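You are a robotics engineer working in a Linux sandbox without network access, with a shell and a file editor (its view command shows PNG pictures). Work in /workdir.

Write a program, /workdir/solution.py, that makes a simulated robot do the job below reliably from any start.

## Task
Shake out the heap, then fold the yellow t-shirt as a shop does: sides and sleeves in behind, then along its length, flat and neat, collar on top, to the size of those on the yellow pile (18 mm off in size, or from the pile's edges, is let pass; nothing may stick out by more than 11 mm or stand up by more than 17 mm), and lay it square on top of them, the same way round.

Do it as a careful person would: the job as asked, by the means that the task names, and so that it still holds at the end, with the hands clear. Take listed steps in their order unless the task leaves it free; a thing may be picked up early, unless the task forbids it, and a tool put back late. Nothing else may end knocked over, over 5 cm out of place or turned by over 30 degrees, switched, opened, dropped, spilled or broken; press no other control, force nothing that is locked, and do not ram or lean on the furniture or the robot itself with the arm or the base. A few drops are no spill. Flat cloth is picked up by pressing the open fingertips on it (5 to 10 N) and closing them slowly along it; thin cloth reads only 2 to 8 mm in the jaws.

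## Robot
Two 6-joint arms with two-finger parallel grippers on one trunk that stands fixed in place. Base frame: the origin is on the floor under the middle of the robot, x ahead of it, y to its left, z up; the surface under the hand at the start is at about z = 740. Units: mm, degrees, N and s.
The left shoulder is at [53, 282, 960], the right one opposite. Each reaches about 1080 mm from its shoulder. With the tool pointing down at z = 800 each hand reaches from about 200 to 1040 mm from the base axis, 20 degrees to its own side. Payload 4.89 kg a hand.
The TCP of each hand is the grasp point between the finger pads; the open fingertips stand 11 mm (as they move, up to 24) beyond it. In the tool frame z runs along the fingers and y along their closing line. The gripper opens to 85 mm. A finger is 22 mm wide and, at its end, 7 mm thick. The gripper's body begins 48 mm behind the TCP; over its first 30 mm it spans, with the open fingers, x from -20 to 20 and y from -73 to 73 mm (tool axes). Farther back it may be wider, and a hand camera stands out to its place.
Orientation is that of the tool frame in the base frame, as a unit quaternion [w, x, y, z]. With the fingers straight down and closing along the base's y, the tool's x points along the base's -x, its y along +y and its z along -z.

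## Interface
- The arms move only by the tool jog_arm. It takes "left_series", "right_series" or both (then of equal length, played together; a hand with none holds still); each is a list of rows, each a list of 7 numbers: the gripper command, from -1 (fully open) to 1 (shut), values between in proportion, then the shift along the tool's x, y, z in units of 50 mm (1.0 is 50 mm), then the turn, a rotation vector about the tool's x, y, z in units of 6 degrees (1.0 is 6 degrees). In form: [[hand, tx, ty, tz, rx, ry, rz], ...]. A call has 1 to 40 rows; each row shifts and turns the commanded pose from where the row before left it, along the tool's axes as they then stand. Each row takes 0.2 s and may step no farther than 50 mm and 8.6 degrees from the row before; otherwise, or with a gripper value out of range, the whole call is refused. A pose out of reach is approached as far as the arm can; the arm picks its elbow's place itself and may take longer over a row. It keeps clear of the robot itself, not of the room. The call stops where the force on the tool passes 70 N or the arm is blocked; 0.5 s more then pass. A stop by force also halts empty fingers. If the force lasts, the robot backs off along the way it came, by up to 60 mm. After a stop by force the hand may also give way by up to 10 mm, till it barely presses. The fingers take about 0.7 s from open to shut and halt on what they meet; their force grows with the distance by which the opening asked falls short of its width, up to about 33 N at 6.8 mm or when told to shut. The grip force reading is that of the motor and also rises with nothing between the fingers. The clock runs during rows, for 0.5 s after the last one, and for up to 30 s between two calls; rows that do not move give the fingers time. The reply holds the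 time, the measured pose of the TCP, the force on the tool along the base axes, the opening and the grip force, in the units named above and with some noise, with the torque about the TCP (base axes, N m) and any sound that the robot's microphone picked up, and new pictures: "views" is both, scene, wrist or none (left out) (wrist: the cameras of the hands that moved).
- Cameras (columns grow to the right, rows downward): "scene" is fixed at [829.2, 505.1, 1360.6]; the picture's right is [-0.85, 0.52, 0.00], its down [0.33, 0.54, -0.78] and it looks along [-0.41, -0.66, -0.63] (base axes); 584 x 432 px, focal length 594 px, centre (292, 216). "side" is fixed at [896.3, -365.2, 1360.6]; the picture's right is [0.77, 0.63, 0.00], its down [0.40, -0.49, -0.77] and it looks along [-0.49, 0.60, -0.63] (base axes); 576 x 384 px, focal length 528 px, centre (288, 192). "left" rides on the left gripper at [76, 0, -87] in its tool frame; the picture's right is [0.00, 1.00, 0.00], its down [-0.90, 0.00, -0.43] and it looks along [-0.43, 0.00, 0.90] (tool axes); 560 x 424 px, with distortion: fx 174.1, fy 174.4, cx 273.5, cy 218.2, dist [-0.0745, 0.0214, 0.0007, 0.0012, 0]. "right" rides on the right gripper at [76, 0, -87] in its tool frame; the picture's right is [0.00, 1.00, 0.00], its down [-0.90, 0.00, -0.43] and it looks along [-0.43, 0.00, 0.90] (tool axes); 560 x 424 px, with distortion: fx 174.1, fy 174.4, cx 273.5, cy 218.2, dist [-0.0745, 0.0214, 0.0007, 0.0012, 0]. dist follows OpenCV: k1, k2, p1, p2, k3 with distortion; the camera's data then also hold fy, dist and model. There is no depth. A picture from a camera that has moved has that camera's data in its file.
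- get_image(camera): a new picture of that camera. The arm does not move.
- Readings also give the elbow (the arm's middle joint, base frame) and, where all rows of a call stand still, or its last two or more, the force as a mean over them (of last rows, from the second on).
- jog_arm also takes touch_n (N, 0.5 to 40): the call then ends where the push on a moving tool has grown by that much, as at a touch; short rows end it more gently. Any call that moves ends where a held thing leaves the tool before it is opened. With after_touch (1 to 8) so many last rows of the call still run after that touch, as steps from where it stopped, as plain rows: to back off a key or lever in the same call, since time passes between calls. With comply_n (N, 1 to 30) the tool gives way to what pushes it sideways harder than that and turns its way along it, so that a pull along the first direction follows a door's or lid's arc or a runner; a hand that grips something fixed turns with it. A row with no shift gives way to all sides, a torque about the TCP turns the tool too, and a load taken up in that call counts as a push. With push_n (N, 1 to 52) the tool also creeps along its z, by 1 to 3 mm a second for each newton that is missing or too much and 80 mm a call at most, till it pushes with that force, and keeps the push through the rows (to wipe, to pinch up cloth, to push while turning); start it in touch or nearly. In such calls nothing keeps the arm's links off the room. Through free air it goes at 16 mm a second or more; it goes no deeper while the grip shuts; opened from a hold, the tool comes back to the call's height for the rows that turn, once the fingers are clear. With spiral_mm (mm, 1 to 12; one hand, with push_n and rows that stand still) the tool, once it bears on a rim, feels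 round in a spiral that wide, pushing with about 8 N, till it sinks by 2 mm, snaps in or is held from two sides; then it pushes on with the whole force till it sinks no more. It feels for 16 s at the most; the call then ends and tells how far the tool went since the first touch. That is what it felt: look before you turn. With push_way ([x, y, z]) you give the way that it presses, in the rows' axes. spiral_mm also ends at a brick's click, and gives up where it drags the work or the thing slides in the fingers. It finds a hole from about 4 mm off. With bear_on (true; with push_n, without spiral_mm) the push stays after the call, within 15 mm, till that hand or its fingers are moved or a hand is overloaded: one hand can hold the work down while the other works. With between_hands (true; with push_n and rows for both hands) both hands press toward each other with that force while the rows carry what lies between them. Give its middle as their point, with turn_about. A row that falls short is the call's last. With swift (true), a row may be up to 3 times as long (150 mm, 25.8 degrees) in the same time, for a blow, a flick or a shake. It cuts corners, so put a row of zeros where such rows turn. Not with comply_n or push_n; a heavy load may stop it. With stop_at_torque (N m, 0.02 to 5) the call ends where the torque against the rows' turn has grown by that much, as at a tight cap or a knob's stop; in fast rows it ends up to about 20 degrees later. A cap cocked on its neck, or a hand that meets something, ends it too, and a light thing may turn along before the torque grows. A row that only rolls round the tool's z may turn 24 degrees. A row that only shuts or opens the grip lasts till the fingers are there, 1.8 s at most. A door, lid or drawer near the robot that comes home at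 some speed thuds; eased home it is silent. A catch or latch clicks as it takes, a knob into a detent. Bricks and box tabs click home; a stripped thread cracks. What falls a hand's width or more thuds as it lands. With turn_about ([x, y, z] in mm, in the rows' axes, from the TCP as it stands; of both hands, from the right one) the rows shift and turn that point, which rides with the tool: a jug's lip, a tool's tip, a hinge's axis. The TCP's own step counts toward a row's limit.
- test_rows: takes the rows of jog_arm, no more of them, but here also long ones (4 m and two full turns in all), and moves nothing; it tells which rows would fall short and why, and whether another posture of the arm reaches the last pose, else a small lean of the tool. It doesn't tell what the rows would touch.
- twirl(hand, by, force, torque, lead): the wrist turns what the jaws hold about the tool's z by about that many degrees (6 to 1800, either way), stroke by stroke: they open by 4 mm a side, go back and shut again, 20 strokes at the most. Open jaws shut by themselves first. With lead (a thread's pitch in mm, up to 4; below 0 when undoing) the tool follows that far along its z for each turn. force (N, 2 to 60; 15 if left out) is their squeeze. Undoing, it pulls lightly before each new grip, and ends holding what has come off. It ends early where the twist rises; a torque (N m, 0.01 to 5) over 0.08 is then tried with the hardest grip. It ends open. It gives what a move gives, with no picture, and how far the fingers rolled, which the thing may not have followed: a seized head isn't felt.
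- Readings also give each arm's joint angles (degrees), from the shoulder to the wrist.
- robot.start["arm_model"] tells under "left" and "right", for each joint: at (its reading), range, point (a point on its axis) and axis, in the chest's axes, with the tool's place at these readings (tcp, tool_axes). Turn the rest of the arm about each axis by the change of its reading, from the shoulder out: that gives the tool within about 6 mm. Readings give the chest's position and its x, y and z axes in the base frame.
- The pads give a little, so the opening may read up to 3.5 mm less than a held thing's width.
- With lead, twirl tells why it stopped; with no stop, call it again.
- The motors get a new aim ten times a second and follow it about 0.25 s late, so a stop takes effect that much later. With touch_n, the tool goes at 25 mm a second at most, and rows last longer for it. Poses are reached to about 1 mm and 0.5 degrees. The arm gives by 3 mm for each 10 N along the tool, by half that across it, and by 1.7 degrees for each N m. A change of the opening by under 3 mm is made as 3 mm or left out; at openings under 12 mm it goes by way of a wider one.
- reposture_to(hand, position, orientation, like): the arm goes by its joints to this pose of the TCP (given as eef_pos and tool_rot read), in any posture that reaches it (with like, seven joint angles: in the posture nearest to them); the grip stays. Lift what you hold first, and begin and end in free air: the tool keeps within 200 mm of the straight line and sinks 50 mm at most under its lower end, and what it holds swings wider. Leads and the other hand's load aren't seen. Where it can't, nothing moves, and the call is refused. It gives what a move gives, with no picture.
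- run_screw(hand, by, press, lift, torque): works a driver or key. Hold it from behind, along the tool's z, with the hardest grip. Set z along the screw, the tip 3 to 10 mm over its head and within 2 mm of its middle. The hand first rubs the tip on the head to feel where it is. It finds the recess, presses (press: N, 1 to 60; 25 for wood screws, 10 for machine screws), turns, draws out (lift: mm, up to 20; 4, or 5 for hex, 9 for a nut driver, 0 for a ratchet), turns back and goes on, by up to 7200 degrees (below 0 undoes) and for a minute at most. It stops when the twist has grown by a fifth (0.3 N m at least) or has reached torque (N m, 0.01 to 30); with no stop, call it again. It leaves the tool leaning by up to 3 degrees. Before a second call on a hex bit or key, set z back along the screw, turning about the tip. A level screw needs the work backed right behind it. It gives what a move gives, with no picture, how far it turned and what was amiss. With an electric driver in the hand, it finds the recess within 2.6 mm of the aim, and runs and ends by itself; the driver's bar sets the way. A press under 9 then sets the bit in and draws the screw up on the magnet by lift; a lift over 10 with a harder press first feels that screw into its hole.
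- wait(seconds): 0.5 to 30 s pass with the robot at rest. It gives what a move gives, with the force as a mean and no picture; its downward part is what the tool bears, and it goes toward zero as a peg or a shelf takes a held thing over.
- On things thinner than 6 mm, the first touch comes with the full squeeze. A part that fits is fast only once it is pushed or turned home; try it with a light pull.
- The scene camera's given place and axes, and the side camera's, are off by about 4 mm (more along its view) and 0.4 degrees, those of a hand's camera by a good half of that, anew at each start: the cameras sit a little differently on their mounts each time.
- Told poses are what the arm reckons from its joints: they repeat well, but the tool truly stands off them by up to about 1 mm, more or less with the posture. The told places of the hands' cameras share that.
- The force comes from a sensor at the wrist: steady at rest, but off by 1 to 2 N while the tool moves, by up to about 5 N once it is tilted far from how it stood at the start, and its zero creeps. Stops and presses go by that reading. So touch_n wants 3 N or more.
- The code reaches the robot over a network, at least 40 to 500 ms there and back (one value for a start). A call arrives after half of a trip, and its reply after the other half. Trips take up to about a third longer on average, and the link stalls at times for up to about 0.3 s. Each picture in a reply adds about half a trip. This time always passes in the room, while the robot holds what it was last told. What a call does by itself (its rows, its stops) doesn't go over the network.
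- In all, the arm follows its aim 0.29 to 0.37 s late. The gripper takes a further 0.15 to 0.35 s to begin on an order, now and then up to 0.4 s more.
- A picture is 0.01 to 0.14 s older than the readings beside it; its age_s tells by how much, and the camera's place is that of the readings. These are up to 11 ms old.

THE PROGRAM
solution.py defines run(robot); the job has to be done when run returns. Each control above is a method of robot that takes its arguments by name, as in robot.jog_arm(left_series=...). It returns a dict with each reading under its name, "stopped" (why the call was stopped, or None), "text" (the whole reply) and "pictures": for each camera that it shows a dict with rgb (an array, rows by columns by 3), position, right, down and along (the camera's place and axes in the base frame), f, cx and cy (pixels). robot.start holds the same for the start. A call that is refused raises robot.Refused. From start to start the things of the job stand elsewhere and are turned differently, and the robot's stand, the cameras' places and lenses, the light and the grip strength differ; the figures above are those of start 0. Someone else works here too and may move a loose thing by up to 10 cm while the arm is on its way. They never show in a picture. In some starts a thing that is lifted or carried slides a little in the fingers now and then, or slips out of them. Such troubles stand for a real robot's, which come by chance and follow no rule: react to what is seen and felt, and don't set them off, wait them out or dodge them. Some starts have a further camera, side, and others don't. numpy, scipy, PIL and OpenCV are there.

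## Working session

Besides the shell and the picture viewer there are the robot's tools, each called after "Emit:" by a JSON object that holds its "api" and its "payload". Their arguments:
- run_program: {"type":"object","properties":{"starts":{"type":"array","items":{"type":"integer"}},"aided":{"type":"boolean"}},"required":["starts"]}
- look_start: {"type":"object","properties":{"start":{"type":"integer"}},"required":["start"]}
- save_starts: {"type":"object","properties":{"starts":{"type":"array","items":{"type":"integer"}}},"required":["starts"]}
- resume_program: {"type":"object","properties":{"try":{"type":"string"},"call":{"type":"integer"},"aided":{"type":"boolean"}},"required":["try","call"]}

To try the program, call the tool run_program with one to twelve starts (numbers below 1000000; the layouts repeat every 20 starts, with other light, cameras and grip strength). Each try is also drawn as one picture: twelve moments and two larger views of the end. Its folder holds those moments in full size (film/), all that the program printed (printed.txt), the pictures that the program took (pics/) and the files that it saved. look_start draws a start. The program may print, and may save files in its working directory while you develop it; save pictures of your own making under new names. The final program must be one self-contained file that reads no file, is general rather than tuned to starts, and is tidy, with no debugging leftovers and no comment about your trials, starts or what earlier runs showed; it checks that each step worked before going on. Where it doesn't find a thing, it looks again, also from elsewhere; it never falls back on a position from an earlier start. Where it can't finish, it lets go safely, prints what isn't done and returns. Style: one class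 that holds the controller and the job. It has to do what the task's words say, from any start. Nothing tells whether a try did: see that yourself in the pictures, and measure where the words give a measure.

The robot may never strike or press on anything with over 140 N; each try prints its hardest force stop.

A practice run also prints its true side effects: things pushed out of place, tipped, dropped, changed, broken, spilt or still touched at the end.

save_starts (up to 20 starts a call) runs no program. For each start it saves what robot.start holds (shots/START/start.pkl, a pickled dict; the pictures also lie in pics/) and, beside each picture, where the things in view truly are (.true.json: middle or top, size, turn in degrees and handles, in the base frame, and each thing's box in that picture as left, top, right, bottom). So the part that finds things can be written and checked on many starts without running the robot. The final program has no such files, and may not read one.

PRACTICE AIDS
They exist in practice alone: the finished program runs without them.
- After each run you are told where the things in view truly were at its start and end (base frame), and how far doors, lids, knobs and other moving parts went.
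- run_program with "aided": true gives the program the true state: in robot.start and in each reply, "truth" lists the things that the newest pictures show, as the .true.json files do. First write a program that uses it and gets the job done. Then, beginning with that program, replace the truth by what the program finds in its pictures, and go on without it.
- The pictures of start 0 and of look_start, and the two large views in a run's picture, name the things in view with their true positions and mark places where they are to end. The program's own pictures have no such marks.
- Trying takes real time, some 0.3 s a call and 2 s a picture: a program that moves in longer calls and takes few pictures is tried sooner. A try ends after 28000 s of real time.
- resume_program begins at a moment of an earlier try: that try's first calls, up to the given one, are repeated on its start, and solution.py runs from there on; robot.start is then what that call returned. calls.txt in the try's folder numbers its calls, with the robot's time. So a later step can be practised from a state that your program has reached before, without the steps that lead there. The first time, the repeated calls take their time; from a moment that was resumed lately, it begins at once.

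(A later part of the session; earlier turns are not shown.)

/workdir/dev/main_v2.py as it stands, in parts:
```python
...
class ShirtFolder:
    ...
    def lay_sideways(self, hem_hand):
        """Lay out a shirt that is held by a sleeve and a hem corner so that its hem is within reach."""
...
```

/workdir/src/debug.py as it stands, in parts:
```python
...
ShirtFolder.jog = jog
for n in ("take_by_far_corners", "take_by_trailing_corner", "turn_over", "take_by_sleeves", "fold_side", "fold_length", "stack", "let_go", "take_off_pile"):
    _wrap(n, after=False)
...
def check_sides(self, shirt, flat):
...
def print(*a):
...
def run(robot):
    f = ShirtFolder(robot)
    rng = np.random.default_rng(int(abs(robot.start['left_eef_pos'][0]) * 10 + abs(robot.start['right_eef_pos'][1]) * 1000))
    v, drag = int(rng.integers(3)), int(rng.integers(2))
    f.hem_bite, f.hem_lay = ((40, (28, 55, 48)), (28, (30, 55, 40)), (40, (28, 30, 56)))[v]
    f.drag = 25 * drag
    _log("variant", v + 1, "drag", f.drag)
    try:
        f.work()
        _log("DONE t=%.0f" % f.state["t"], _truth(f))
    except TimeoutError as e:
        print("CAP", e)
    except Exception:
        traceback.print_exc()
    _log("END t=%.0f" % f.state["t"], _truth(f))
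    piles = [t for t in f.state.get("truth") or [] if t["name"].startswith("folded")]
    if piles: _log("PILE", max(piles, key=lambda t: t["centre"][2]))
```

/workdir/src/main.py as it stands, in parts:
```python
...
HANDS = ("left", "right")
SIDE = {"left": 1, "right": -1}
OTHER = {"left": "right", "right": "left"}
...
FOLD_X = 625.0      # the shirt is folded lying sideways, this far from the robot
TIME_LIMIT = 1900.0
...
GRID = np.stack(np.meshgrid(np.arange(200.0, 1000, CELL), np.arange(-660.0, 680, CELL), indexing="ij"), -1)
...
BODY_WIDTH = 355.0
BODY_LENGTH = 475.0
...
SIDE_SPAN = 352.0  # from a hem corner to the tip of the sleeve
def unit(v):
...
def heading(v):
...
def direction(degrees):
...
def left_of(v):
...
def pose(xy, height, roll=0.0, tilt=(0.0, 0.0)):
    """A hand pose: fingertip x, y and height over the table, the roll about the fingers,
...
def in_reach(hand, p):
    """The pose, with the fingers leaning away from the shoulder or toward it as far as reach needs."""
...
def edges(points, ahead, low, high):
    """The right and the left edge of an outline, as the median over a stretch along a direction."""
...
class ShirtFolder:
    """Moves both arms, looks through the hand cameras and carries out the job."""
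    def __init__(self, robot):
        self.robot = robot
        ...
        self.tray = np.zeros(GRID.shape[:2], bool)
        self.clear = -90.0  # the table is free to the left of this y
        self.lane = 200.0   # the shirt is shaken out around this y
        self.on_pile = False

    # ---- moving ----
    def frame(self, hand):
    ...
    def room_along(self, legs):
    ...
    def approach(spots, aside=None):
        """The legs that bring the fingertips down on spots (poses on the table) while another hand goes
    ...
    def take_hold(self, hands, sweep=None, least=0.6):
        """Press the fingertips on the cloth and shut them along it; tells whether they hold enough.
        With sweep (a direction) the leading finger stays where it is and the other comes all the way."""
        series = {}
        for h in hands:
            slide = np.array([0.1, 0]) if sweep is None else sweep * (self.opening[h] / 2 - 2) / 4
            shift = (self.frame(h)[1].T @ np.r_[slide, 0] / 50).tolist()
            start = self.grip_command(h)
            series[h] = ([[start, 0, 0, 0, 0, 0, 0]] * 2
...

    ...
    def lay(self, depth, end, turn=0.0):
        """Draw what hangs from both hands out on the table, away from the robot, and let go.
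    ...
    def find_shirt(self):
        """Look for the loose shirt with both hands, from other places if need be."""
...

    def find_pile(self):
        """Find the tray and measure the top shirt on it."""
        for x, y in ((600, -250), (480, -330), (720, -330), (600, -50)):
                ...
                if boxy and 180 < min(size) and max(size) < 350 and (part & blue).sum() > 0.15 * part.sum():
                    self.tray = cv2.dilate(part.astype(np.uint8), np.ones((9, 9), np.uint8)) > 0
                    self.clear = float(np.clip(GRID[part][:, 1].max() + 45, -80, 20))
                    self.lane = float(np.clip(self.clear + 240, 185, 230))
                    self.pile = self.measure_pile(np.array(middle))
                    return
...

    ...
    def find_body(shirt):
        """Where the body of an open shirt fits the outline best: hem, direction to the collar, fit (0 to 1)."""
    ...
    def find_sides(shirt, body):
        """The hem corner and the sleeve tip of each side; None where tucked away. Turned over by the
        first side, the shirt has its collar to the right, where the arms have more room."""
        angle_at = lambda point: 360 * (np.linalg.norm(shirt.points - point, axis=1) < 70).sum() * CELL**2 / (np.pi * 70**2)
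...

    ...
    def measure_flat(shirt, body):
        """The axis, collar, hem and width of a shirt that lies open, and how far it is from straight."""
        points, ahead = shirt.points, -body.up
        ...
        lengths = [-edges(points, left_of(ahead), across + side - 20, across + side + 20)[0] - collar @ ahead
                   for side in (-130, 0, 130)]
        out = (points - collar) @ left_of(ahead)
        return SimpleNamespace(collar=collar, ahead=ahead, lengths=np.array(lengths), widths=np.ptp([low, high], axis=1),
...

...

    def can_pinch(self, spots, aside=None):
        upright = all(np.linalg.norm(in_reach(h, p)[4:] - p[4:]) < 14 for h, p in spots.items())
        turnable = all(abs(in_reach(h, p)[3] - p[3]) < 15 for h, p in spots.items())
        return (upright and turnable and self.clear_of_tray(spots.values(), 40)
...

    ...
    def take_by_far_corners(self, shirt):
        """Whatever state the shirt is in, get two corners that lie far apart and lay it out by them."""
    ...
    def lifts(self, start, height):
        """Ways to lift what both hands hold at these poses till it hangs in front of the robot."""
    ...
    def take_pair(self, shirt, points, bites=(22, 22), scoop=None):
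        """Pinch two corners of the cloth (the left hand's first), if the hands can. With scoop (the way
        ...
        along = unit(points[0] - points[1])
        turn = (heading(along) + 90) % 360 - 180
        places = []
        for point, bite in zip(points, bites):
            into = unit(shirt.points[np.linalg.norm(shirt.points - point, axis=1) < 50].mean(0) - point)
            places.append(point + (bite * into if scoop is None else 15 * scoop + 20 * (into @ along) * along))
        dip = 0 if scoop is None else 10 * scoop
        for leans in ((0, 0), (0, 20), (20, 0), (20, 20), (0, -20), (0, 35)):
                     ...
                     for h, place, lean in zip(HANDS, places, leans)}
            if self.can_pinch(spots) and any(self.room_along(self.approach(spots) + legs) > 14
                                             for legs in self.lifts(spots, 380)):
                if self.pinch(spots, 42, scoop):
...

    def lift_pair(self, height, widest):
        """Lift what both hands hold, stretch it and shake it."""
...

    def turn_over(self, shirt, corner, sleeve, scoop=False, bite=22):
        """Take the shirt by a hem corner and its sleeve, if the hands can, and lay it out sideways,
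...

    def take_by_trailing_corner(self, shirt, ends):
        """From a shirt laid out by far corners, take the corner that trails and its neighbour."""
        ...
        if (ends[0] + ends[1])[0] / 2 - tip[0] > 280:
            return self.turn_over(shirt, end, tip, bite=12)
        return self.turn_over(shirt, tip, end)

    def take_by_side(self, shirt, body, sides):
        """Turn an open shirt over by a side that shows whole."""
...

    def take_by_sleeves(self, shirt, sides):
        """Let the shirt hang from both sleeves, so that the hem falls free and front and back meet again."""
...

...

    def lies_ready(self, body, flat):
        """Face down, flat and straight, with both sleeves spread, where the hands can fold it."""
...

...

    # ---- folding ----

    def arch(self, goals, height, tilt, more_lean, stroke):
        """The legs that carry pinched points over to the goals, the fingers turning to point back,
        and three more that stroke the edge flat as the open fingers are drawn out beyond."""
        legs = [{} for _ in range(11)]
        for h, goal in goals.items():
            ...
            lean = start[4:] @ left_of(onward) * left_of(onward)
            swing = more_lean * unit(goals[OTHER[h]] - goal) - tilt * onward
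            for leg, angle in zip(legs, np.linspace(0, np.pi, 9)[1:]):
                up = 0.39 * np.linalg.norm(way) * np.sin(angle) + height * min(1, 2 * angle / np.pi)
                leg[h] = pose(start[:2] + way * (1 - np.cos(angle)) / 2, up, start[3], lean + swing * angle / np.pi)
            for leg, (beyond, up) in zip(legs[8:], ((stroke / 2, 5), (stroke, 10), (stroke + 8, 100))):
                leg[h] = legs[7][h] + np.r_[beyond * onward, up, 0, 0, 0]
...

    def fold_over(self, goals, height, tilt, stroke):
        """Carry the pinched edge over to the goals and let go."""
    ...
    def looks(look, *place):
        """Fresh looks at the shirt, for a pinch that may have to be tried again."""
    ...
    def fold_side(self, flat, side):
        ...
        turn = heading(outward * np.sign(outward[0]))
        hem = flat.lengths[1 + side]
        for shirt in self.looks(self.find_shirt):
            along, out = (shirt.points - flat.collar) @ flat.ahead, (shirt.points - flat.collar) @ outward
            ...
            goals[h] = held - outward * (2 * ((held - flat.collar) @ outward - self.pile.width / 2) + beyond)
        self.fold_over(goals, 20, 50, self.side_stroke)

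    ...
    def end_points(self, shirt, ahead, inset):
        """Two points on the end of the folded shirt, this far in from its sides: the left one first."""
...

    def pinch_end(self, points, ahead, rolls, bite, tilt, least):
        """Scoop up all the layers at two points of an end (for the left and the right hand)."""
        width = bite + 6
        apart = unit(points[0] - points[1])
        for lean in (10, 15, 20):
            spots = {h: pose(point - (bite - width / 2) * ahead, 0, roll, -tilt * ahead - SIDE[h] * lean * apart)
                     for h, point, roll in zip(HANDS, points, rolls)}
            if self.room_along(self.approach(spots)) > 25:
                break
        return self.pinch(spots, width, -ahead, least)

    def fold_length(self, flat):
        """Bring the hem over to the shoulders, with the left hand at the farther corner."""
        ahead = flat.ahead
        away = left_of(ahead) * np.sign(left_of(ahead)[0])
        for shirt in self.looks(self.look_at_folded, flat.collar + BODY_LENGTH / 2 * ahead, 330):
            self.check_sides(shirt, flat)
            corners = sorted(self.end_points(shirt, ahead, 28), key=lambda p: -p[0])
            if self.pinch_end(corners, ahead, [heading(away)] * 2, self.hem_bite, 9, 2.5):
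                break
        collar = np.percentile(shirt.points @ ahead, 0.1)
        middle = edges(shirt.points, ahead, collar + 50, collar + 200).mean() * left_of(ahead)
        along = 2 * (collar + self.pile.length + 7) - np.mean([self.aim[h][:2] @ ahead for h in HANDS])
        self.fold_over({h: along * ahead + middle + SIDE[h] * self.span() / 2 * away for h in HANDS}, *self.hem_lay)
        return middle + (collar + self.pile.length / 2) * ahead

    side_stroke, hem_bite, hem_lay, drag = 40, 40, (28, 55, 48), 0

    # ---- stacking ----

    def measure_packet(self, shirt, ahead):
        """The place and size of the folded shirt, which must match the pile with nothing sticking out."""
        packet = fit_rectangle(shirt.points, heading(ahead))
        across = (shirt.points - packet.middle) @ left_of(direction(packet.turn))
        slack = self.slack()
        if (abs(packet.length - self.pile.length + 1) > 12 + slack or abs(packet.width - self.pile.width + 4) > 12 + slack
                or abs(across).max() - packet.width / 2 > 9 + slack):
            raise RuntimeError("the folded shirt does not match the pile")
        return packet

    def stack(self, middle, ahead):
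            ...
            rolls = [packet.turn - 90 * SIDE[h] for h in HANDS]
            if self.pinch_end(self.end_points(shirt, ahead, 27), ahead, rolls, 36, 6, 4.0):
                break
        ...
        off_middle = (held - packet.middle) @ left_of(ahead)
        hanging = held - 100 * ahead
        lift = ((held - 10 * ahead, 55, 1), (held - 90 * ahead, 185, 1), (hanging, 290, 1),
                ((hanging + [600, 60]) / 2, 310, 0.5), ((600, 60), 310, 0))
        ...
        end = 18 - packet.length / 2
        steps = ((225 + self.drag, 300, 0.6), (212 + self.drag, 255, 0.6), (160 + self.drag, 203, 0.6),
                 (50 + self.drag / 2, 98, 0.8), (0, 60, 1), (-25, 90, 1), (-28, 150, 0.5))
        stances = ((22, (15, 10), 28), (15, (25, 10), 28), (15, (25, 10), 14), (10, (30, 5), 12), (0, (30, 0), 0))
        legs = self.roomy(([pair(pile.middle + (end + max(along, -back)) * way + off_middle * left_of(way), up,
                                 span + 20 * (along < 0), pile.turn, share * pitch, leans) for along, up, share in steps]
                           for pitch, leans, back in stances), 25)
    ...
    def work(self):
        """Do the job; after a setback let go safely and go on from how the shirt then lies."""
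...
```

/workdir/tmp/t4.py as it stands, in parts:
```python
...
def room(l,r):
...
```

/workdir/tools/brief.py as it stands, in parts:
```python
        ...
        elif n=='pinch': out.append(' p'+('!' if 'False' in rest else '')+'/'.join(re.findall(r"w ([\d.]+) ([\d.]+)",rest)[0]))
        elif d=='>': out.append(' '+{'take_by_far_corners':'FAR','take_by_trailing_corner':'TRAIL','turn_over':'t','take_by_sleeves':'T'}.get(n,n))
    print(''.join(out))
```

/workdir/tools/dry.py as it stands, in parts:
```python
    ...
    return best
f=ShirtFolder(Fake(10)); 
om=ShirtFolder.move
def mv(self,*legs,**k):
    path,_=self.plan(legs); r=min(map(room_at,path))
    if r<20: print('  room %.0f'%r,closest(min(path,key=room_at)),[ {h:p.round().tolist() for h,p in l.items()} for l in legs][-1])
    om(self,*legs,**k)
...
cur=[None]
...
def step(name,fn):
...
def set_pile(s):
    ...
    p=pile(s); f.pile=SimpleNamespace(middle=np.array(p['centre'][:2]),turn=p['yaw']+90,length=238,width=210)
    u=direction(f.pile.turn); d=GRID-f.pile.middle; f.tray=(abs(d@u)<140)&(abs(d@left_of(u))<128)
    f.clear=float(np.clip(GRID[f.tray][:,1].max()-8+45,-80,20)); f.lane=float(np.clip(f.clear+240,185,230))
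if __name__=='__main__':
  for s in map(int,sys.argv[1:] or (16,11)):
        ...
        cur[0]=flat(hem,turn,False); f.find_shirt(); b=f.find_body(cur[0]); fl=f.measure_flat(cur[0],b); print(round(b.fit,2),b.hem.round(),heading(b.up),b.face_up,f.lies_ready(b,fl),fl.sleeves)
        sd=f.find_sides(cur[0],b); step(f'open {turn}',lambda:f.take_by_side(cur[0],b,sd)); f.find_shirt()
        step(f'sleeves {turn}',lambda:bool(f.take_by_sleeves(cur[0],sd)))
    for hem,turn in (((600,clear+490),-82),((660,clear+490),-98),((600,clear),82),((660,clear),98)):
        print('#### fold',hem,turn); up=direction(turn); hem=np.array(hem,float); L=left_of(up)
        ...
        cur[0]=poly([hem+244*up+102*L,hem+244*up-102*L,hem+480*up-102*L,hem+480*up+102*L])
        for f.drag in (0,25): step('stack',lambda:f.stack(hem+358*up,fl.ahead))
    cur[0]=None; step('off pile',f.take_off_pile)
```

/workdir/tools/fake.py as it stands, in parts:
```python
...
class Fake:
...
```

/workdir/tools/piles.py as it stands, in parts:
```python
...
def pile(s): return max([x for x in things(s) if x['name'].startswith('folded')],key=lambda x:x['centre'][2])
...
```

View /workdir/tmp/m.png

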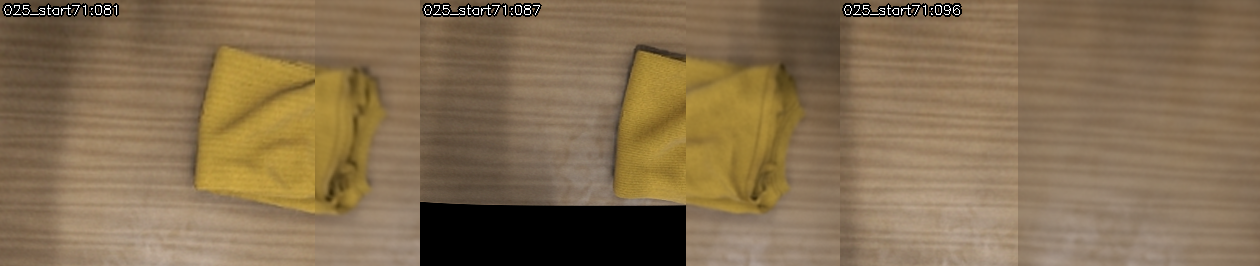

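View /workdir/tmp/f.png

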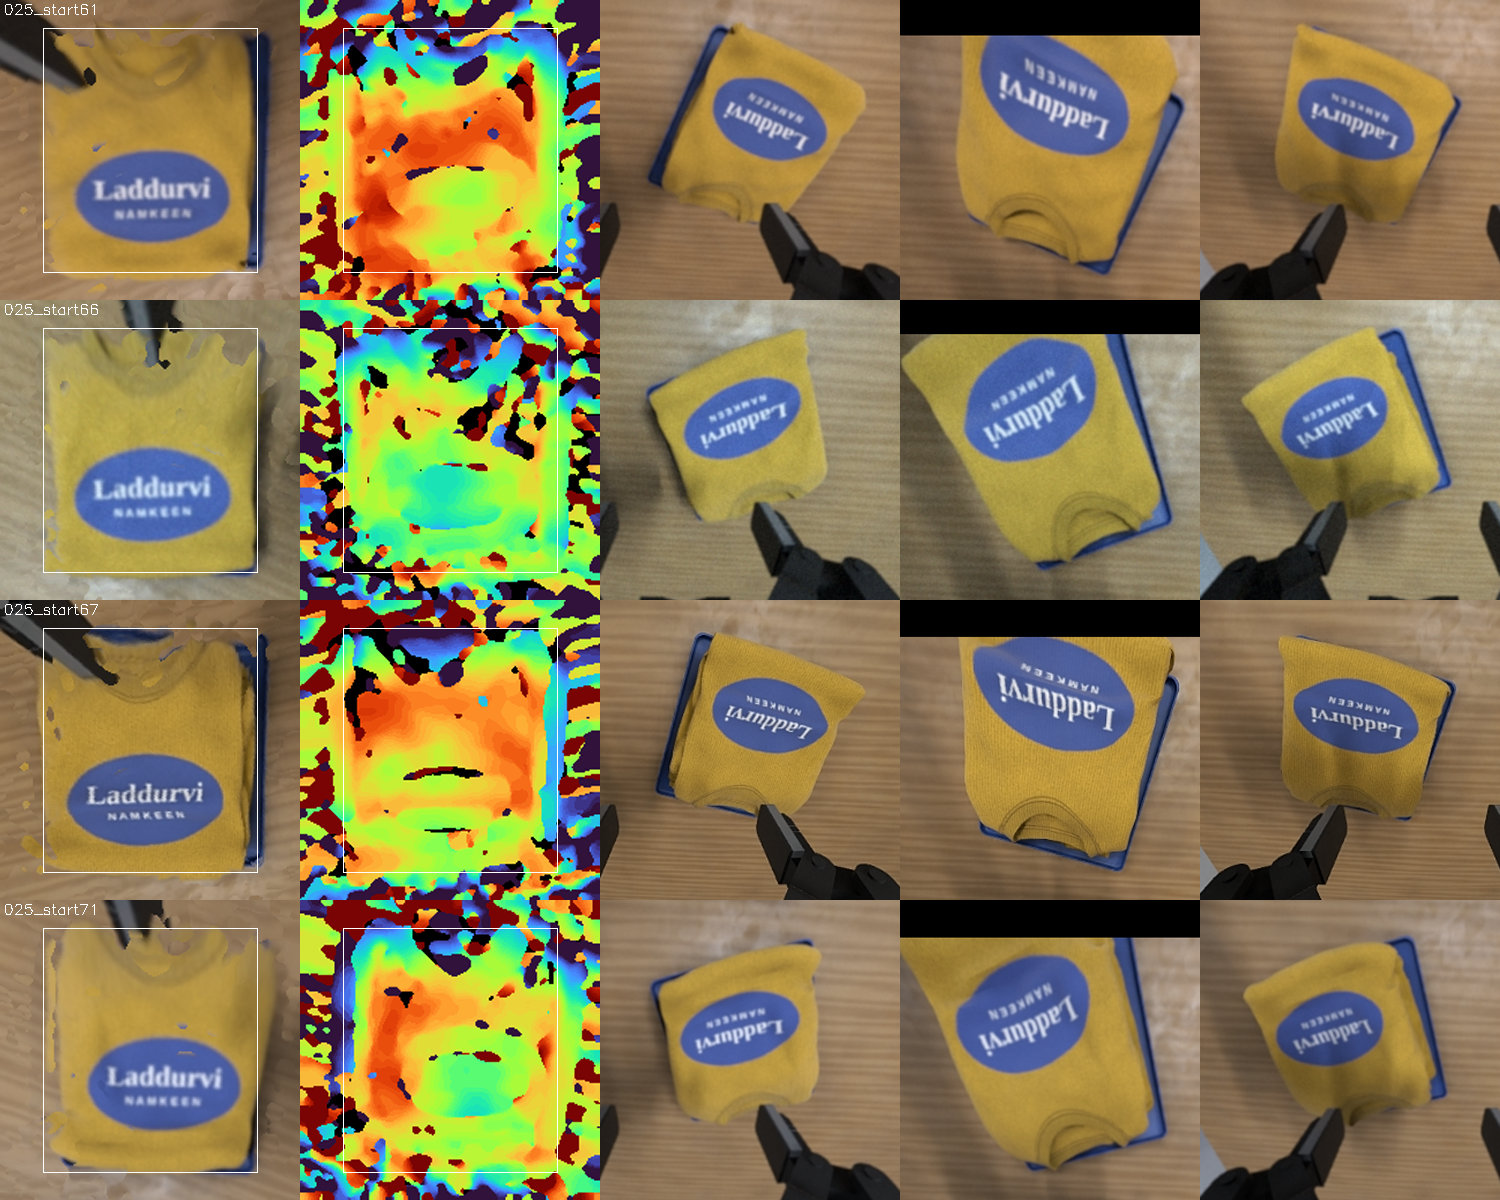

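```bash
cd /workdir && python - <<'E'
import re
s=open('src/main.py').read()
def rep(a,b,n=1):
    global s
    assert s.count(a)==n,(s.count(a),a)
    s=s.replace(a,b)

# sweep along each hand's own closing line
rep('''        With sweep (a direction) the leading finger stays where it is and the other comes all the way."""
        series = {}
        for h in hands:
            slide = np.array([0.1, 0]) if sweep is None else sweep * (self.opening[h] / 2 - 2) / 4
            shift = (self.frame(h)[1].T @ np.r_[slide, 0] / 50).tolist()
''','''        With sweep (a direction) the finger on that side stays where it is and the other comes all the way."""
        series = {}
        for h in hands:
            axes = self.frame(h)[1]
            closing = unit(axes[:2, 1])
            travel = 0.4 if sweep is None else np.sign(closing @ sweep) * (self.opening[h] / 2 - 2)
            shift = (axes.T @ np.r_[travel / 4 * closing, 0] / 50).tolist()
''')
rep("GRID[part][:, 1].max() + 45, -80, 20))","GRID[part][:, 1].max() + 45, -130, 20))")
rep('''        """The hem corner and the sleeve tip of each side; None where tucked away. Turned over by the
        first side, the shirt has its collar to the right, where the arms have more room."""''',
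'''        """The hem corner and the sleeve tip of each side; None where tucked away."""''')
rep("                   for side in (-130, 0, 130)]\n","                   for side in (130, -130, 0)]\n")
rep('''        """The axis, collar, hem and width of a shirt that lies open, and how far it is from straight."""''',
'''        """The collar and axis of a shirt that lies open, its length at each side and in the middle,
        its widths, the area of each sleeve, and how far it is from straight."""''')
rep("        hem = flat.lengths[1 + side]\n","        hem = flat.lengths[(1, -1).index(side)]\n")
rep('''    def can_pinch(self, spots, aside=None):
        upright = all(np.linalg.norm(in_reach(h, p)[4:] - p[4:]) < 14 for h, p in spots.items())
''','''    def can_pinch(self, spots, aside=None, most_lean=14):
        upright = all(np.linalg.norm(in_reach(h, p)[4:] - p[4:]) < most_lean for h, p in spots.items())
''')
rep('''        turn = (heading(along) + 90) % 360 - 180
        places = []
''','''        turn = (heading(along) + 90) % 360 - 180
        if abs(turn) > 120:
            return False
        most_lean = 30 if scoop is not None and abs(turn) < 40 else 14
        places = []
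''')
rep('''            if self.can_pinch(spots) and any(self.room_along(self.approach(spots) + legs) > 14
                                             for legs in self.lifts(spots, 380)):''',
'''            if self.can_pinch(spots, None, most_lean) and any(self.room_along(self.approach(spots) + legs) > 14
                                                              for legs in self.lifts(spots, 380)):''')
a=s.index("    def turn_over("); b=s.index("    def take_by_trailing_corner")
s=s[:a]+'''    def lay_sideways(self, shirt, corner, sleeve, order=None, scoop=False, bite=22):
        """Take the shirt by a hem corner and its sleeve, if the hands can, and lay it out sideways:
        with order 1 the collar to the right, with -1 to the left, with none so that it is turned over."""
        ahead = direction(heading(corner - sleeve) - 90)
        over = 1 if (shirt.points.mean(0) - corner) @ ahead > 0 else -1
        order = order or over
        if not self.take_pair(shirt, (corner, sleeve)[::order], (bite, 22)[::order], over * ahead if scoop else None):
            return False
        self.lift_pair(550, SIDE_SPAN)
        if order > 0:
            self.lay(490, (FOLD_X + 190, self.clear + 305), 13)
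        else:
            self.lay(490, (FOLD_X + 190, max(self.clear + 25, -80) + self.span() / 2), -11)
        return True

'''+s[b:]
rep("self.turn_over(shirt, end, tip, bite=12)","self.lay_sideways(shirt, end, tip, bite=12)")
rep("self.turn_over(shirt, tip, end)","self.lay_sideways(shirt, tip, end)")
a=s.index("    def take_by_side("); b=s.index("    def take_by_sleeves")
s=s[:a]+'''    def take_by_side(self, shirt, body, flat, sides, turn_over):
        """Lay an open shirt out anew by a side that shows whole. The side that hangs free comes out
        smooth, so the better one is held. The arms have more room with the collar to the right."""
        choices = []
        for index, (corner, sleeve) in enumerate(sides):
            if corner is None or sleeve is None or body.fit < 0.72:
                continue
            smooth = bool(flat) and self.side_is_smooth(flat, index)
            for order in (1, -1):
                same_face = order != (1, -1)[index]
                wrong_face = (body.face_up == same_face) == smooth
                choices.append(((-order, same_face and turn_over, not smooth, wrong_face), corner, sleeve, order))
        return any(self.lay_sideways(shirt, corner, sleeve, order, scoop=body.fit > 0.82)
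                   for _, corner, sleeve, order in sorted(choices, key=lambda c: c[0]))

'''+s[b:]
a=s.index("    def lies_ready("); b=s.index("    # ---- folding ----")
s=s[:a]+'''    def side_is_smooth(self, flat, index):
        slack = self.slack()
        return flat.lengths[index] > BODY_LENGTH - 16 - 2 * slack and flat.sleeves[index] > 6400 - 150 * slack

    def cramped(self, body):
        """With the collar to the left and the pile near, the right hand cannot fold the length."""
        return body.up[1] > 0.7 and self.clear > -55

    def lies_ready(self, body, flat):
        """Face down, flat and straight, with both sleeves spread, where the hands can fold it."""
        if not flat or body.face_up or body.fit < 0.9 or self.cramped(body):
            return False
        middle, slack = flat.collar + BODY_LENGTH / 2 * flat.ahead, self.slack()
        return (abs(flat.ahead[0]) < 0.25 and abs(middle[0] - FOLD_X) < 50 and -25 < middle[1] - self.clear - 240 < 70
                and self.side_is_smooth(flat, 0) and self.side_is_smooth(flat, 1) and np.ptp(flat.lengths) < 18 + 2 * slack
                and flat.widths.min() > BODY_WIDTH - 22 - 2 * slack and abs(flat.slant) < 4.5 + slack / 2)

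    def shake_out(self):
        """Work the shirt, step by step, from whatever state it is in till it lies ready to be folded."""
        ends, lays, hangs, faces = None, 0, 0, []
        while self.state["t"] < TIME_LIMIT - 120:
            shirt = self.find_shirt()
            body = self.find_body(shirt)
            if body.fit > (0.62 if lays or hangs else 0.72):
                flat, sides = self.measure_flat(shirt, body), self.find_sides(shirt, body)
                if self.lies_ready(body, flat):
                    return flat
                turn_over = body.fit < 0.8 or faces[-1:] == [body.face_up]
                faces.append(body.face_up)
                promising = lays < (8 if body.fit > 0.9 else 3) and not self.cramped(body)
                if promising and self.take_by_side(shirt, body, flat, sides, turn_over):
                    ends, lays = None, lays + 1
                    continue
                if hangs < 3 and (lays or not hangs) and (ends := self.take_by_sleeves(shirt, sides)):
                    lays, hangs, faces = 0, hangs + 1, []
                    continue
                if not promising and lays < 10 and self.take_by_side(shirt, body, flat, sides, turn_over):
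                    ends, lays = None, lays + 1
                    continue
            if ends and self.take_by_trailing_corner(shirt, ends):
                ends, lays = None, 1
            else:
                ends, lays, hangs, faces = self.take_by_far_corners(shirt), 0, 0, []
        raise RuntimeError("the shirt would not lie flat")

'''+s[b:]
rep('''        and three more that stroke the edge flat as the open fingers are drawn out beyond."""''',
'''        and three more that stroke the edge flat as the open fingers are drawn out beyond.
        A grip that is askew to the fold ends askew the other way."""''')
rep('''            swing = more_lean * unit(goals[OTHER[h]] - goal) - tilt * onward
''','''            swing = more_lean * unit(goals[OTHER[h]] - goal) - tilt * onward
            askew = (start[3] - heading(onward)) % 180 - 90
''')
rep('''                leg[h] = pose(start[:2] + way * (1 - np.cos(angle)) / 2, up, start[3], lean + swing * angle / np.pi)
''','''                leg[h] = pose(start[:2] + way * (1 - np.cos(angle)) / 2, up, start[3] - 2 * askew * angle / np.pi,
                              lean + swing * angle / np.pi)
''')
rep("self.fold_over(goals, 20, 50, self.side_stroke)","self.fold_over(goals, 20, 50, 40)")
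a=s.index("    def pinch_end("); b=s.index("    # ---- stacking ----")
s=s[:a]+'''    def pinch_end(self, points, ahead, rolls, bite, tilt, least):
        """Scoop up all the layers at two points of an end (for the left and the right hand).
        A hand that has to lean out over the end to reach it takes the corner at a slant instead."""
        width = bite + 6
        apart = unit(points[0] - points[1])

        def spot(hand, point, roll, lean, slant):
            inward = -SIDE[hand] * apart
            way = unit(np.sin(np.radians(slant)) * inward - np.cos(np.radians(slant)) * ahead)
            twist = (heading(way) - heading(ahead)) % 360 - 180
            return pose(point - slant / 2 * inward + (bite - width / 2) * way, 0, roll + twist, tilt * way + lean * inward)

        for lean in (10, 15, 20):
            spots = {}
            for h, point, roll in zip(HANDS, points, rolls):
                spots[h] = spot(h, point, roll, lean, 0)
                if in_reach(h, spots[h])[4:] @ ahead > 1:
                    spots[h] = spot(h, point, roll, lean, 48)
            if self.room_along(self.approach(spots)) > 25:
                break
        return self.pinch(spots, width, -ahead, least)

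    def fold_length(self, flat):
        """Bring the hem over to the shoulders, with the left hand at the farther corner."""
        ahead = flat.ahead
        away = left_of(ahead) * np.sign(left_of(ahead)[0])
        for shirt in self.looks(self.look_at_folded, flat.collar + BODY_LENGTH / 2 * ahead, 330):
            self.check_sides(shirt, flat)
            corners = sorted(self.end_points(shirt, ahead, 28), key=lambda p: -p[0])
            if self.pinch_end(corners, ahead, [heading(away)] * 2, 40, 9, 2.5):
                break
        collar = np.percentile(shirt.points @ ahead, 0.1)
        middle = edges(shirt.points, ahead, collar + 50, collar + 200).mean() * left_of(ahead)
        fold = collar + self.pile.length + 7
        span = (self.aim["left"] - self.aim["right"])[:2] @ away
        goals = {h: (2 * fold - self.aim[h][:2] @ ahead) * ahead + middle + SIDE[h] * span / 2 * away for h in HANDS}
        self.fold_over(goals, 28, 30, 56)
        return middle + (collar + self.pile.length / 2) * ahead

'''+s[b:]
rep('''        steps = ((225 + self.drag, 300, 0.6), (212 + self.drag, 255, 0.6), (160 + self.drag, 203, 0.6),
                 (50 + self.drag / 2, 98, 0.8), (0, 60, 1), (-25, 90, 1), (-28, 150, 0.5))
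''','''        steps = ((240, 300, 0.6), (227, 255, 0.6), (175, 203, 0.6), (58, 98, 0.8), (0, 60, 1), (-25, 90, 1), (-28, 150, 0.5))
''')
rep('''        hanging = held - 100 * ahead
''','''        askew = np.degrees((self.aim["right"] - self.aim["left"])[:2] @ ahead / span)
        hanging = held - 100 * ahead
''')
rep("span + 20 * (along < 0), pile.turn, share * pitch, leans)","span + 20 * (along < 0), pile.turn - askew, share * pitch, leans)")
open('src/main.py','w').write(s)
d=open('src/debug.py').read()
d=d.replace('"turn_over"','"lay_sideways"')
a=d.index("    rng = "); b=d.index("    try:\n        f.work()")
d=d[:a]+d[b:]
open('src/debug.py','w').write(d)
t=open('tools/brief.py').read().replace("'turn_over':'t'","'turn_over':'t','lay_sideways':'t'"); open('tools/brief.py','w').write(t)
t=open('tools/dry.py').read()
t=t.replace("+45,-80,20","+45,-130,20").replace("f.take_by_side(cur[0],b,sd)","f.take_by_side(cur[0],b,fl,sd,False)").replace("for f.drag in (0,25): step","step")
t=t.replace("f=ShirtFolder(Fake(10)); ","""f=ShirtFolder(Fake(10))
_p=ShirtFolder.pinch
def pinch(self,spots,*a,**k):
    print('   pinch',{h:in_reach(h,p).round().tolist() for h,p in spots.items()}); return _p(self,spots,*a,**k)
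ShirtFolder.pinch=pinch""")
t=t.replace("((600,clear+490),-82),((660,clear+490),-98),((600,clear),82),((660,clear),98)","((600,clear+500),-82),((660,clear+500),-98),((625,clear+515),-90),((600,max(clear+15,-90)),82),((660,max(clear+15,-90)),98)")
open('tools/dry.py','w').write(t)
E
python tools/dry.py 14 2>&1 | cut -c1-210
```

```text
################ layout 14 clear -1.0 lane 230.0
== far
   pinch {'left': [704.0, 84.0, 0.0, -40.0, 0.0, 0.0]}
   pinch {'right': [397.0, 131.0, 0.0, 0.0, 0.0, 0.0]}
   pinch {'left': [398.0, 128.0, 0.0, -14.0, 0.0, 0.0]}
   65 s, cpu 1.8 
== trail corner 1
   pinch {'left': [772.0, 477.0, 0.0, -153.0, 0.0, 0.0], 'right': [465.0, 316.0, 0.0, 27.0, 0.0, 0.0]}
   23 s, cpu 1.1 True
== trail corner -1
   pinch {'left': [465.0, 144.0, 0.0, -27.0, 0.0, 0.0], 'right': [772.0, -17.0, 0.0, 153.0, 0.0, 0.0]}
   23 s, cpu 0.8 True
1.0 [625. 489.] -90.00000000000001 False False [6020. 6072.]
== open -90
   pinch {'left': [462.0, 465.0, 0.0, -103.0, 10.0, -2.0], 'right': [383.0, 133.0, 0.0, 77.0, 10.0, -2.0]}
   22 s, cpu 1.0 True
== sleeves -90
   pinch {'left': [389.0, 132.0, 0.0, 0.0, 0.0, 0.0], 'right': [859.0, 132.0, 0.0, 180.0, 11.0, 8.0]}
   24 s, cpu 1.1 True
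1.0 [625.  -2.] 90.0 False False [6092. 6012.]
== open 90
   pinch {'left': [383.0, 343.0, 0.0, -77.0, 7.0, 3.0], 'right': [461.0, 15.0, 0.0, 103.0, 10.0, 2.0]}
   22 s, cpu 0.8 True
== sleeves 90
   0 s, cpu 0.0 False
1.0 [837. 230.] 180.0 False False [6056. 6104.]
== open 180
   0 s, cpu 0.1 False
== sleeves 180
   0 s, cpu 0.0 False
1.0 [368. 230.] 0.0 False False [6092. 6084.]
== open 0
   pinch {'left': [385.0, 66.0, 0.0, -13.0, 2.0, 10.0], 'right': [715.0, -11.0, 0.0, 167.0, 2.0, 10.0]}
   26 s, cpu 1.1 True
== sleeves 0
   pinch {'left': [716.0, 465.0, 0.0, -90.0, 0.0, 0.0], 'right': [716.0, -5.0, 0.0, 90.0, 0.0, 0.0]}
   20 s, cpu 0.7 True
#### fold (600, 499.0) -82
== side
   pinch {'left': [439.0, 453.0, 0.0, -82.0, 6.0, 1.0], 'right': [406.0, 119.0, 0.0, 98.0, 6.0, 1.0]}
   15 s, cpu 1.0 
    (38, 0)
== side
   pinch {'left': [767.0, 500.0, 0.0, -82.0, -6.0, -1.0], 'right': [891.0, 186.0, 0.0, 98.0, 22.0, 19.0]}
   17 s, cpu 0.7 
    (50, 0)
== length
   pinch {'left': [678.0, 495.0, 0.0, 8.0, -19.0, -12.0], 'right': [515.0, 476.0, 0.0, 56.0, 34.0, 12.0]}
  room -13 (38, 3, 5) {'left': [678.0, 495.0, 8.0, 8.0, -19.0, -12.0], 'right': [515.0, 476.0, 8.0, 56.0, 27.0, -2.0]}
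   18 s, cpu 0.9 
    (30, 0)
== stack
   pinch {'left': [559.0, 234.0, 0.0, 8.0, 11.0, -5.0], 'right': [722.0, 262.0, 0.0, 140.0, 2.0, 10.0]}
   27 s, cpu 1.0 
#### fold (660, 499.0) -98
== side
   pinch {'left': [493.0, 500.0, 0.0, -98.0, 6.0, -1.0], 'right': [369.0, 186.0, 0.0, 82.0, 6.0, -1.0]}
   15 s, cpu 0.6 
    (50, 0)
== side
   pinch {'left': [821.0, 453.0, 0.0, -98.0, -6.0, 1.0], 'right': [854.0, 119.0, 0.0, 82.0, 7.0, 9.0]}
   17 s, cpu 0.5 
    (50, 0)
== length
   pinch {'left': [733.0, 472.0, 0.0, -8.0, -21.0, -6.0], 'right': [572.0, 502.0, 0.0, 40.0, 63.0, 57.0]}
  room -65 (141, 6, 6) {'left': [733.0, 472.0, 8.0, -8.0, -21.0, -6.0], 'right': [572.0, 502.0, 8.0, 40.0, 26.0, -10.0]}
  ERR there is no room for the next move
   4 s, cpu 0.5 
    (50, 0)
== stack
   pinch {'left': [550.0, 255.0, 0.0, -8.0, 9.0, -7.0], 'right': [714.0, 237.0, 0.0, 124.0, -4.0, 9.0]}
   26 s, cpu 0.9 
#### fold (625, 514.0) -90
== side
   pinch {'left': [461.0, 491.0, 0.0, -90.0, 6.0, -0.0], 'right': [379.0, 165.0, 0.0, 90.0, 6.0, -0.0]}
   14 s, cpu 0.7 
    (50, 0)
== side
   pinch {'left': [789.0, 491.0, 0.0, -90.0, -6.0, 0.0], 'right': [869.0, 165.0, 0.0, 90.0, 14.0, 15.0]}
   17 s, cpu 0.5 
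    (50, 0)
== length
   pinch {'left': [701.0, 498.0, 0.0, -0.0, -20.0, -9.0], 'right': [540.0, 504.0, 0.0, 48.0, 43.0, 26.0]}
  room -7 (32, 3, 2) {'left': [701.0, 498.0, 8.0, -0.0, -20.0, -9.0], 'right': [540.0, 504.0, 8.0, 48.0, 27.0, -6.0]}
   18 s, cpu 0.8 
    (30, 0)
== stack
   pinch {'left': [550.0, 256.0, 0.0, 0.0, 10.0, -6.0], 'right': [715.0, 261.0, 0.0, 132.0, -0.0, 11.0]}
   27 s, cpu 0.9 
#### fold (600, 14.0) 82
== side
   pinch {'left': [891.0, 326.0, 0.0, -99.0, -6.0, 1.0], 'right': [767.0, 14.0, 0.0, 81.0, -6.0, 1.0]}
   15 s, cpu 0.4 
    (50, 0)
== side
   pinch {'left': [406.0, 392.0, 0.0, -99.0, 6.0, -1.0], 'right': [439.0, 59.0, 0.0, 81.0, 6.0, -1.0]}
   17 s, cpu 0.4 
    (50, 0)
== length
   pinch {'left': [677.0, 19.0, 0.0, -9.0, -9.0, 10.0], 'right': [527.0, 40.0, 0.0, -9.0, 11.0, 8.0]}
  room -1 (19, 0, 5) {'left': [737.0, 434.0, 28.0, -8.0, -11.0, -4.0], 'right': [586.0, 458.0, 28.0, -8.0, 9.0, -6.0]}
  room 15 (97, 8, 7) {'left': [746.0, 497.0, 128.0, -8.0, -11.0, -4.0], 'right': [595.0, 521.0, 128.0, -8.0, 9.0, -6.0]}
   19 s, cpu 1.9 
    (0, 15)
== stack
  room 16 (92, 8, 7) {'left': [820.0, 499.0, 250.0, 0.0, 0.0, 0.0], 'right': [620.0, 239.0, 250.0, 0.0, 0.0, 0.0]}
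   pinch {'left': [710.0, 259.0, 0.0, -173.0, -9.0, 7.0], 'right': [559.0, 280.0, 0.0, -8.0, 11.0, 5.0]}
  room 2 (22, 0, 5) {'left': [600.0, 134.0, 310.0, -90.0, 0.0, -12.0], 'right': [600.0, -14.0, 310.0, 90.0, 0.0, 12.0]}
   28 s, cpu 1.2 
#### fold (660, 14.0) 98
== side
   pinch {'left': [854.0, 392.0, 0.0, -81.0, -6.0, -1.0], 'right': [821.0, 59.0, 0.0, 99.0, -3.0, 1.0]}
   15 s, cpu 0.5 
    (50, 0)
== side
   pinch {'left': [369.0, 326.0, 0.0, -81.0, 5.0, 1.0], 'right': [493.0, 14.0, 0.0, 99.0, 6.0, 1.0]}
   17 s, cpu 0.7 
    (50, 0)
== length
   pinch {'left': [733.0, 40.0, 0.0, 9.0, -11.0, 8.0], 'right': [583.0, 19.0, 0.0, 9.0, 9.0, 10.0]}
  room -6 (47, 3, 5) {'left': [665.0, 521.0, 128.0, 8.0, -25.0, -4.0], 'right': [514.0, 497.0, 128.0, 8.0, 25.0, 4.0]}
   18 s, cpu 1.8 
    (0, 15)
== stack
  room -2 (46, 3, 2) {'left': [780.0, 499.0, 250.0, 0.0, 0.0, 0.0], 'right': [580.0, 239.0, 250.0, 0.0, 0.0, 0.0]}
   pinch {'left': [701.0, 280.0, 0.0, -170.0, -11.0, 5.0], 'right': [550.0, 259.0, 0.0, 8.0, 9.0, 7.0]}
   27 s, cpu 0.8 
== off pile
   27 s, cpu 0.7 
```

```bash
cd /workdir && python - <<'E'
s=open('src/main.py').read()
def rep(a,b,n=1):
    global s
    assert s.count(a)==n,(s.count(a),a)
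    s=s.replace(a,b)
rep('''        self.clear = -90.0  # the table is free to the left of this y
        self.lane = 200.0   # the shirt is shaken out around this y
''','''        self.lane = 200.0  # the shirt is shaken out around this y
        self.berth = {}    # the y of its middle for folding, with the collar to the right (1) or left (-1)
''')
rep('''                    self.tray = cv2.dilate(part.astype(np.uint8), np.ones((9, 9), np.uint8)) > 0
                    self.clear = float(np.clip(GRID[part][:, 1].max() + 45, -130, 20))
                    self.lane = float(np.clip(self.clear + 240, 185, 230))
''','''                    self.keep_off(part)
''')
rep('''    def find_pile(self):
''','''    def keep_off(self, tray):
        """Choose the places of work, as near the middle as the tray allows. The shoulders slope away from it."""
        self.tray = cv2.dilate(tray.astype(np.uint8), np.ones((9, 9), np.uint8)) > 0
        x, y = GRID[tray].T
        at_collar = (y - 0.25 * np.maximum(abs(x - FOLD_X) - 60, 0)).max()
        self.lane = float(np.clip(y.max() + 285, 185, 230))
        self.berth = {1: max(at_collar + 38, -100) + BODY_LENGTH / 2, -1: max(y.max() + 60, -90) + BODY_LENGTH / 2}

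    def find_pile(self):
''')
rep('''            self.lay(490, (FOLD_X + 190, self.clear + 305), 13)
''','''            self.lay(490, (FOLD_X + 190, self.berth[1] + 39), 13)
''')
rep('''            self.lay(490, (FOLD_X + 190, max(self.clear + 25, -80) + self.span() / 2), -11)
''','''            self.lay(490, (FOLD_X + 190, self.berth[-1] - 220 + self.span() / 2), -11)
''')
rep("return body.up[1] > 0.7 and self.clear > -55","return body.up[1] > 0.7 and self.berth[-1] > 212")
rep('''        return (abs(flat.ahead[0]) < 0.25 and abs(middle[0] - FOLD_X) < 50 and -25 < middle[1] - self.clear - 240 < 70
''','''        berth = self.berth[1 if flat.ahead[1] > 0 else -1]
        return (abs(flat.ahead[0]) < 0.25 and abs(middle[0] - FOLD_X) < 50 and berth - 35 < middle[1] < max(berth + 28, 205)
''')
a=s.index("    def pinch_end("); b=s.index("    def fold_length(")
s=s[:a]+'''    def pinch_end(self, points, ahead, rolls, bite, tilt, least, most_lean):
        """Scoop up all the layers at two points of an end (for the left and the right hand). A hand
        that would lean out over the end by more than most_lean takes the corner at a slant instead."""
        width = bite + 6
        apart = unit(points[0] - points[1])

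        def spot(hand, point, roll, lean, slant=0):
            inward = -SIDE[hand] * apart
            way = unit(np.sin(np.radians(slant)) * inward - np.cos(np.radians(slant)) * ahead)
            twist = (heading(way) - heading(ahead)) % 360 - 180
            p = pose(point - slant / 2 * inward + (bite - width / 2) * way, 0, roll + twist, tilt * way + lean * inward)
            return p if slant or in_reach(hand, p)[4:] @ ahead < most_lean else spot(hand, point, roll, lean, 48)

        choices = [{h: spot(h, point, roll, lean) for h, point, roll in zip(HANDS, points, rolls)} for lean in (10, 15, 20, 4)]
        spots = max(choices, key=lambda choice: min(self.room_along(self.approach(choice)), 25))
        return self.pinch(spots, width, -ahead, least)

'''+s[b:]
rep("40, 9, 2.5):","40, 9, 2.5, 2):")
rep("rolls, 36, 6, 4.0):","rolls, 36, 6, 4.0, 12):")
open('src/main.py','w').write(s)
t=open('tools/dry.py').read()
a=t.index("    u=direction(f.pile.turn); d=GRID"); b=t.index("if __name__")
t=t[:a]+"    u=direction(f.pile.turn); d=GRID-f.pile.middle; f.keep_off((abs(d@u)<133)&(abs(d@left_of(u))<121)); f.clear=f.berth[1]-238\n"+t[b:]
t=t.replace("((600,clear+500),-82),((660,clear+500),-98),((625,clear+515),-90),((600,max(clear+15,-90)),82),((660,max(clear+15,-90)),98)","((600,clear+475),-82),((655,clear+475),-96),((625,clear+495),-90),((600,f.berth[-1]-238),82),((660,f.berth[-1]-238),98)")
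t=t.replace("step(f'sleeves {turn}'","step(f'far {turn}',lambda:f.take_by_side(cur[0],b,fl,[(None,None),sd[1]],False)); f.find_shirt()\n        step(f'sleeves {turn}'")
open('tools/dry.py','w').write(t)
E
grep -n "self.clear\b" src/main.py; python tools/dry.py 2 2>&1 | cut -c1-210 | sed -n '1p;13,200p' | grep -v "cpu [0-9.]* $" | head -90; grep -h "measure_flat" runs/025_start{64,66}/log.txt | cut -c1-120; grep -B1 -h "lies_ready True" runs/02[245]*/log.txt | head -0
```

```text
################ layout 2 clear -27.75 lane 229.0
1.0 [625. 454.] -90.00000000000001 False False [6008. 6060.]
== open -90
   pinch {'left': [462.0, 437.0, 0.0, -103.0, 10.0, -2.0], 'right': [383.0, 107.0, 0.0, 77.0, 10.0, -2.0]}
   22 s, cpu 0.9 True
== far -90
   pinch {'left': [788.0, 437.0, 0.0, -77.0, -10.0, -2.0], 'right': [865.0, 107.0, 0.0, 103.0, 7.0, 9.0]}
   23 s, cpu 1.2 True
== sleeves -90
   pinch {'left': [389.0, 106.0, 0.0, 0.0, 0.0, 0.0], 'right': [859.0, 106.0, 0.0, 180.0, 8.0, 5.0]}
   24 s, cpu 1.0 True
1.0 [625. -30.] 90.0 False False [6112. 6028.]
== open 90
   pinch {'left': [383.0, 317.0, 0.0, -77.0, 9.0, 2.0], 'right': [462.0, -13.0, 0.0, 103.0, 10.0, 2.0]}
   22 s, cpu 0.7 True
== far 90
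   pinch {'left': [383.0, 317.0, 0.0, -77.0, 9.0, 2.0], 'right': [462.0, -13.0, 0.0, 103.0, 10.0, 2.0]}
   22 s, cpu 0.7 True
== sleeves 90
   pinch {'left': [859.0, 318.0, 0.0, -166.0, 0.0, 0.0], 'right': [389.0, 318.0, 0.0, 0.0, -20.0, 0.0]}
  room 14 (34, 3, 1) {'left': [859.0, 318.0, 8.0, -180.0, 0.0, 0.0], 'right': [389.0, 318.0, 8.0, 0.0, -20.0, 0.0]}
  room 19 (39, 3, 2) {'left': [500.0, 464.0, 380.0, -90.0, 0.0, 0.0], 'right': [500.0, -6.0, 380.0, 90.0, 0.0, 0.0]}
   24 s, cpu 1.1 True
1.0 [837. 229.] 180.0 False False [6028. 5984.]
== open 180
   pinch {'left': [821.0, 66.0, 0.0, -167.0, -2.0, 10.0], 'right': [489.0, -13.0, 0.0, 13.0, -2.0, 10.0]}
   26 s, cpu 1.0 True
== far 180
   pinch {'left': [821.0, 66.0, 0.0, -167.0, -2.0, 10.0], 'right': [489.0, -13.0, 0.0, 13.0, -2.0, 10.0]}
   26 s, cpu 1.0 True
== sleeves 180
   pinch {'left': [490.0, 463.0, 0.0, -90.0, 0.0, 0.0], 'right': [489.0, -7.0, 0.0, 90.0, 0.0, 0.0]}
   20 s, cpu 0.5 True
1.0 [368. 229.] 0.0 False False [5976. 6056.]
== open 0
   pinch {'left': [385.0, 66.0, 0.0, -13.0, 2.0, 10.0], 'right': [715.0, -13.0, 0.0, 167.0, 2.0, 10.0]}
   26 s, cpu 1.0 True
== far 0
   0 s, cpu 0.0 False
== sleeves 0
   pinch {'left': [716.0, 463.0, 0.0, -90.0, 0.0, 0.0], 'right': [715.0, -7.0, 0.0, 90.0, 0.0, 0.0]}
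   20 s, cpu 0.5 True
#### fold (600, np.float64(447.25)) -82
== side
   pinch {'left': [439.0, 401.0, 0.0, -82.0, 6.0, 1.0], 'right': [406.0, 67.0, 0.0, 98.0, 6.0, 1.0]}
    (50, 0)
== side
   pinch {'left': [767.0, 448.0, 0.0, -82.0, -6.0, -1.0], 'right': [891.0, 134.0, 0.0, 98.0, 16.0, 14.0]}
    (50, 0)
== length
   pinch {'left': [678.0, 443.0, 0.0, 8.0, -9.0, -10.0], 'right': [527.0, 422.0, 0.0, 8.0, 18.0, 4.0]}
    (30, 0)
== stack
   pinch {'left': [559.0, 182.0, 0.0, 8.0, 11.0, -5.0], 'right': [710.0, 203.0, 0.0, 188.0, -2.0, -1.0]}
#### fold (655, np.float64(447.25)) -96
== side
   pinch {'left': [488.0, 442.0, 0.0, -97.0, 6.0, -1.0], 'right': [375.0, 125.0, 0.0, 83.0, 6.0, -1.0]}
    (50, 0)
== side
   pinch {'left': [817.0, 407.0, 0.0, -97.0, -6.0, 1.0], 'right': [861.0, 75.0, 0.0, 83.0, 4.0, 7.0]}
    (50, 0)
== length
   pinch {'left': [728.0, 423.0, 0.0, -7.0, -11.0, -8.0], 'right': [569.0, 446.0, 0.0, 42.0, 27.0, 12.0]}
    (30, 0)
== stack
   pinch {'left': [552.0, 199.0, 0.0, -6.0, 9.0, -7.0], 'right': [703.0, 183.0, 0.0, 174.0, -7.0, -2.0]}
#### fold (625, np.float64(467.25)) -90
== side
   pinch {'left': [461.0, 445.0, 0.0, -90.0, 6.0, -0.0], 'right': [379.0, 119.0, 0.0, 90.0, 6.0, -0.0]}
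    (50, 0)
== side
   pinch {'left': [789.0, 445.0, 0.0, -90.0, -6.0, 0.0], 'right': [869.0, 119.0, 0.0, 90.0, 9.0, 10.0]}
    (50, 0)
== length
   pinch {'left': [701.0, 452.0, 0.0, -0.0, -10.0, -9.0], 'right': [540.0, 458.0, 0.0, 48.0, 26.0, 11.0]}
    (30, 0)
== stack
   pinch {'left': [550.0, 210.0, 0.0, -0.0, 10.0, -6.0], 'right': [702.0, 210.0, 0.0, 180.0, -4.0, 0.0]}
#### fold (600, np.float64(3.5)) 82
== side
   pinch {'left': [891.0, 316.0, 0.0, -98.0, -6.0, 1.0], 'right': [767.0, 2.0, 0.0, 82.0, -6.0, 1.0]}
    (50, 0)
== side
   pinch {'left': [406.0, 382.0, 0.0, -98.0, 6.0, -1.0], 'right': [439.0, 49.0, 0.0, 82.0, 6.0, -1.0]}
    (50, 0)
== length
   pinch {'left': [677.0, 9.0, 0.0, -8.0, -9.0, 10.0], 'right': [527.0, 30.0, 0.0, -8.0, 11.0, 8.0]}
  room -2 (19, 0, 5) {'left': [737.0, 421.0, 28.0, -8.0, -11.0, -4.0], 'right': [586.0, 446.0, 28.0, -8.0, 9.0, -6.0]}
    (0, 15)
== stack
[t=240 c66] < measure_flat {'collar': [616.0, 349.0], 'ahead': [0.22, -0.98], 'lengths': [461.0, 447.0, 377.0], 'widths'
[t=270 c73] < measure_flat {'collar': [620.0, 377.0], 'ahead': [0.06, -1.0], 'lengths': [465.0, 464.0, 468.0], 'widths':
[t=300 c82] < measure_flat {'collar': [790.0, 190.0], 'ahead': [-1.0, -0.0], 'lengths': [361.0, 367.0, 363.0], 'widths':
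[t=330 c90] < measure_flat {'collar': [547.0, -2.0], 'ahead': [0.32, 0.95], 'lengths': [434.0, 441.0, 398.0], 'widths': 
[t=356 c97] < measure_flat {'collar': [609.0, -43.0], 'ahead': [0.06, 1.0], 'lengths': [471.0, 468.0, 468.0], 'widths': 
[t=382 c104] < measure_flat {'collar': [592.0, -35.0], 'ahead': [0.12, 0.99], 'lengths': [469.0, 467.0, 470.0], 'widths'
[t=127 c35] < measure_flat {'collar': [616.0, 365.0], 'ahead': [0.1, -1.0], 'lengths': [467.0, 447.0, 456.0], 'widths': 
[t=155 c42] < measure_flat {'collar': [609.0, 375.0], 'ahead': [0.07, -1.0], 'lengths': [471.0, 468.0, 467.0], 'widths':
```

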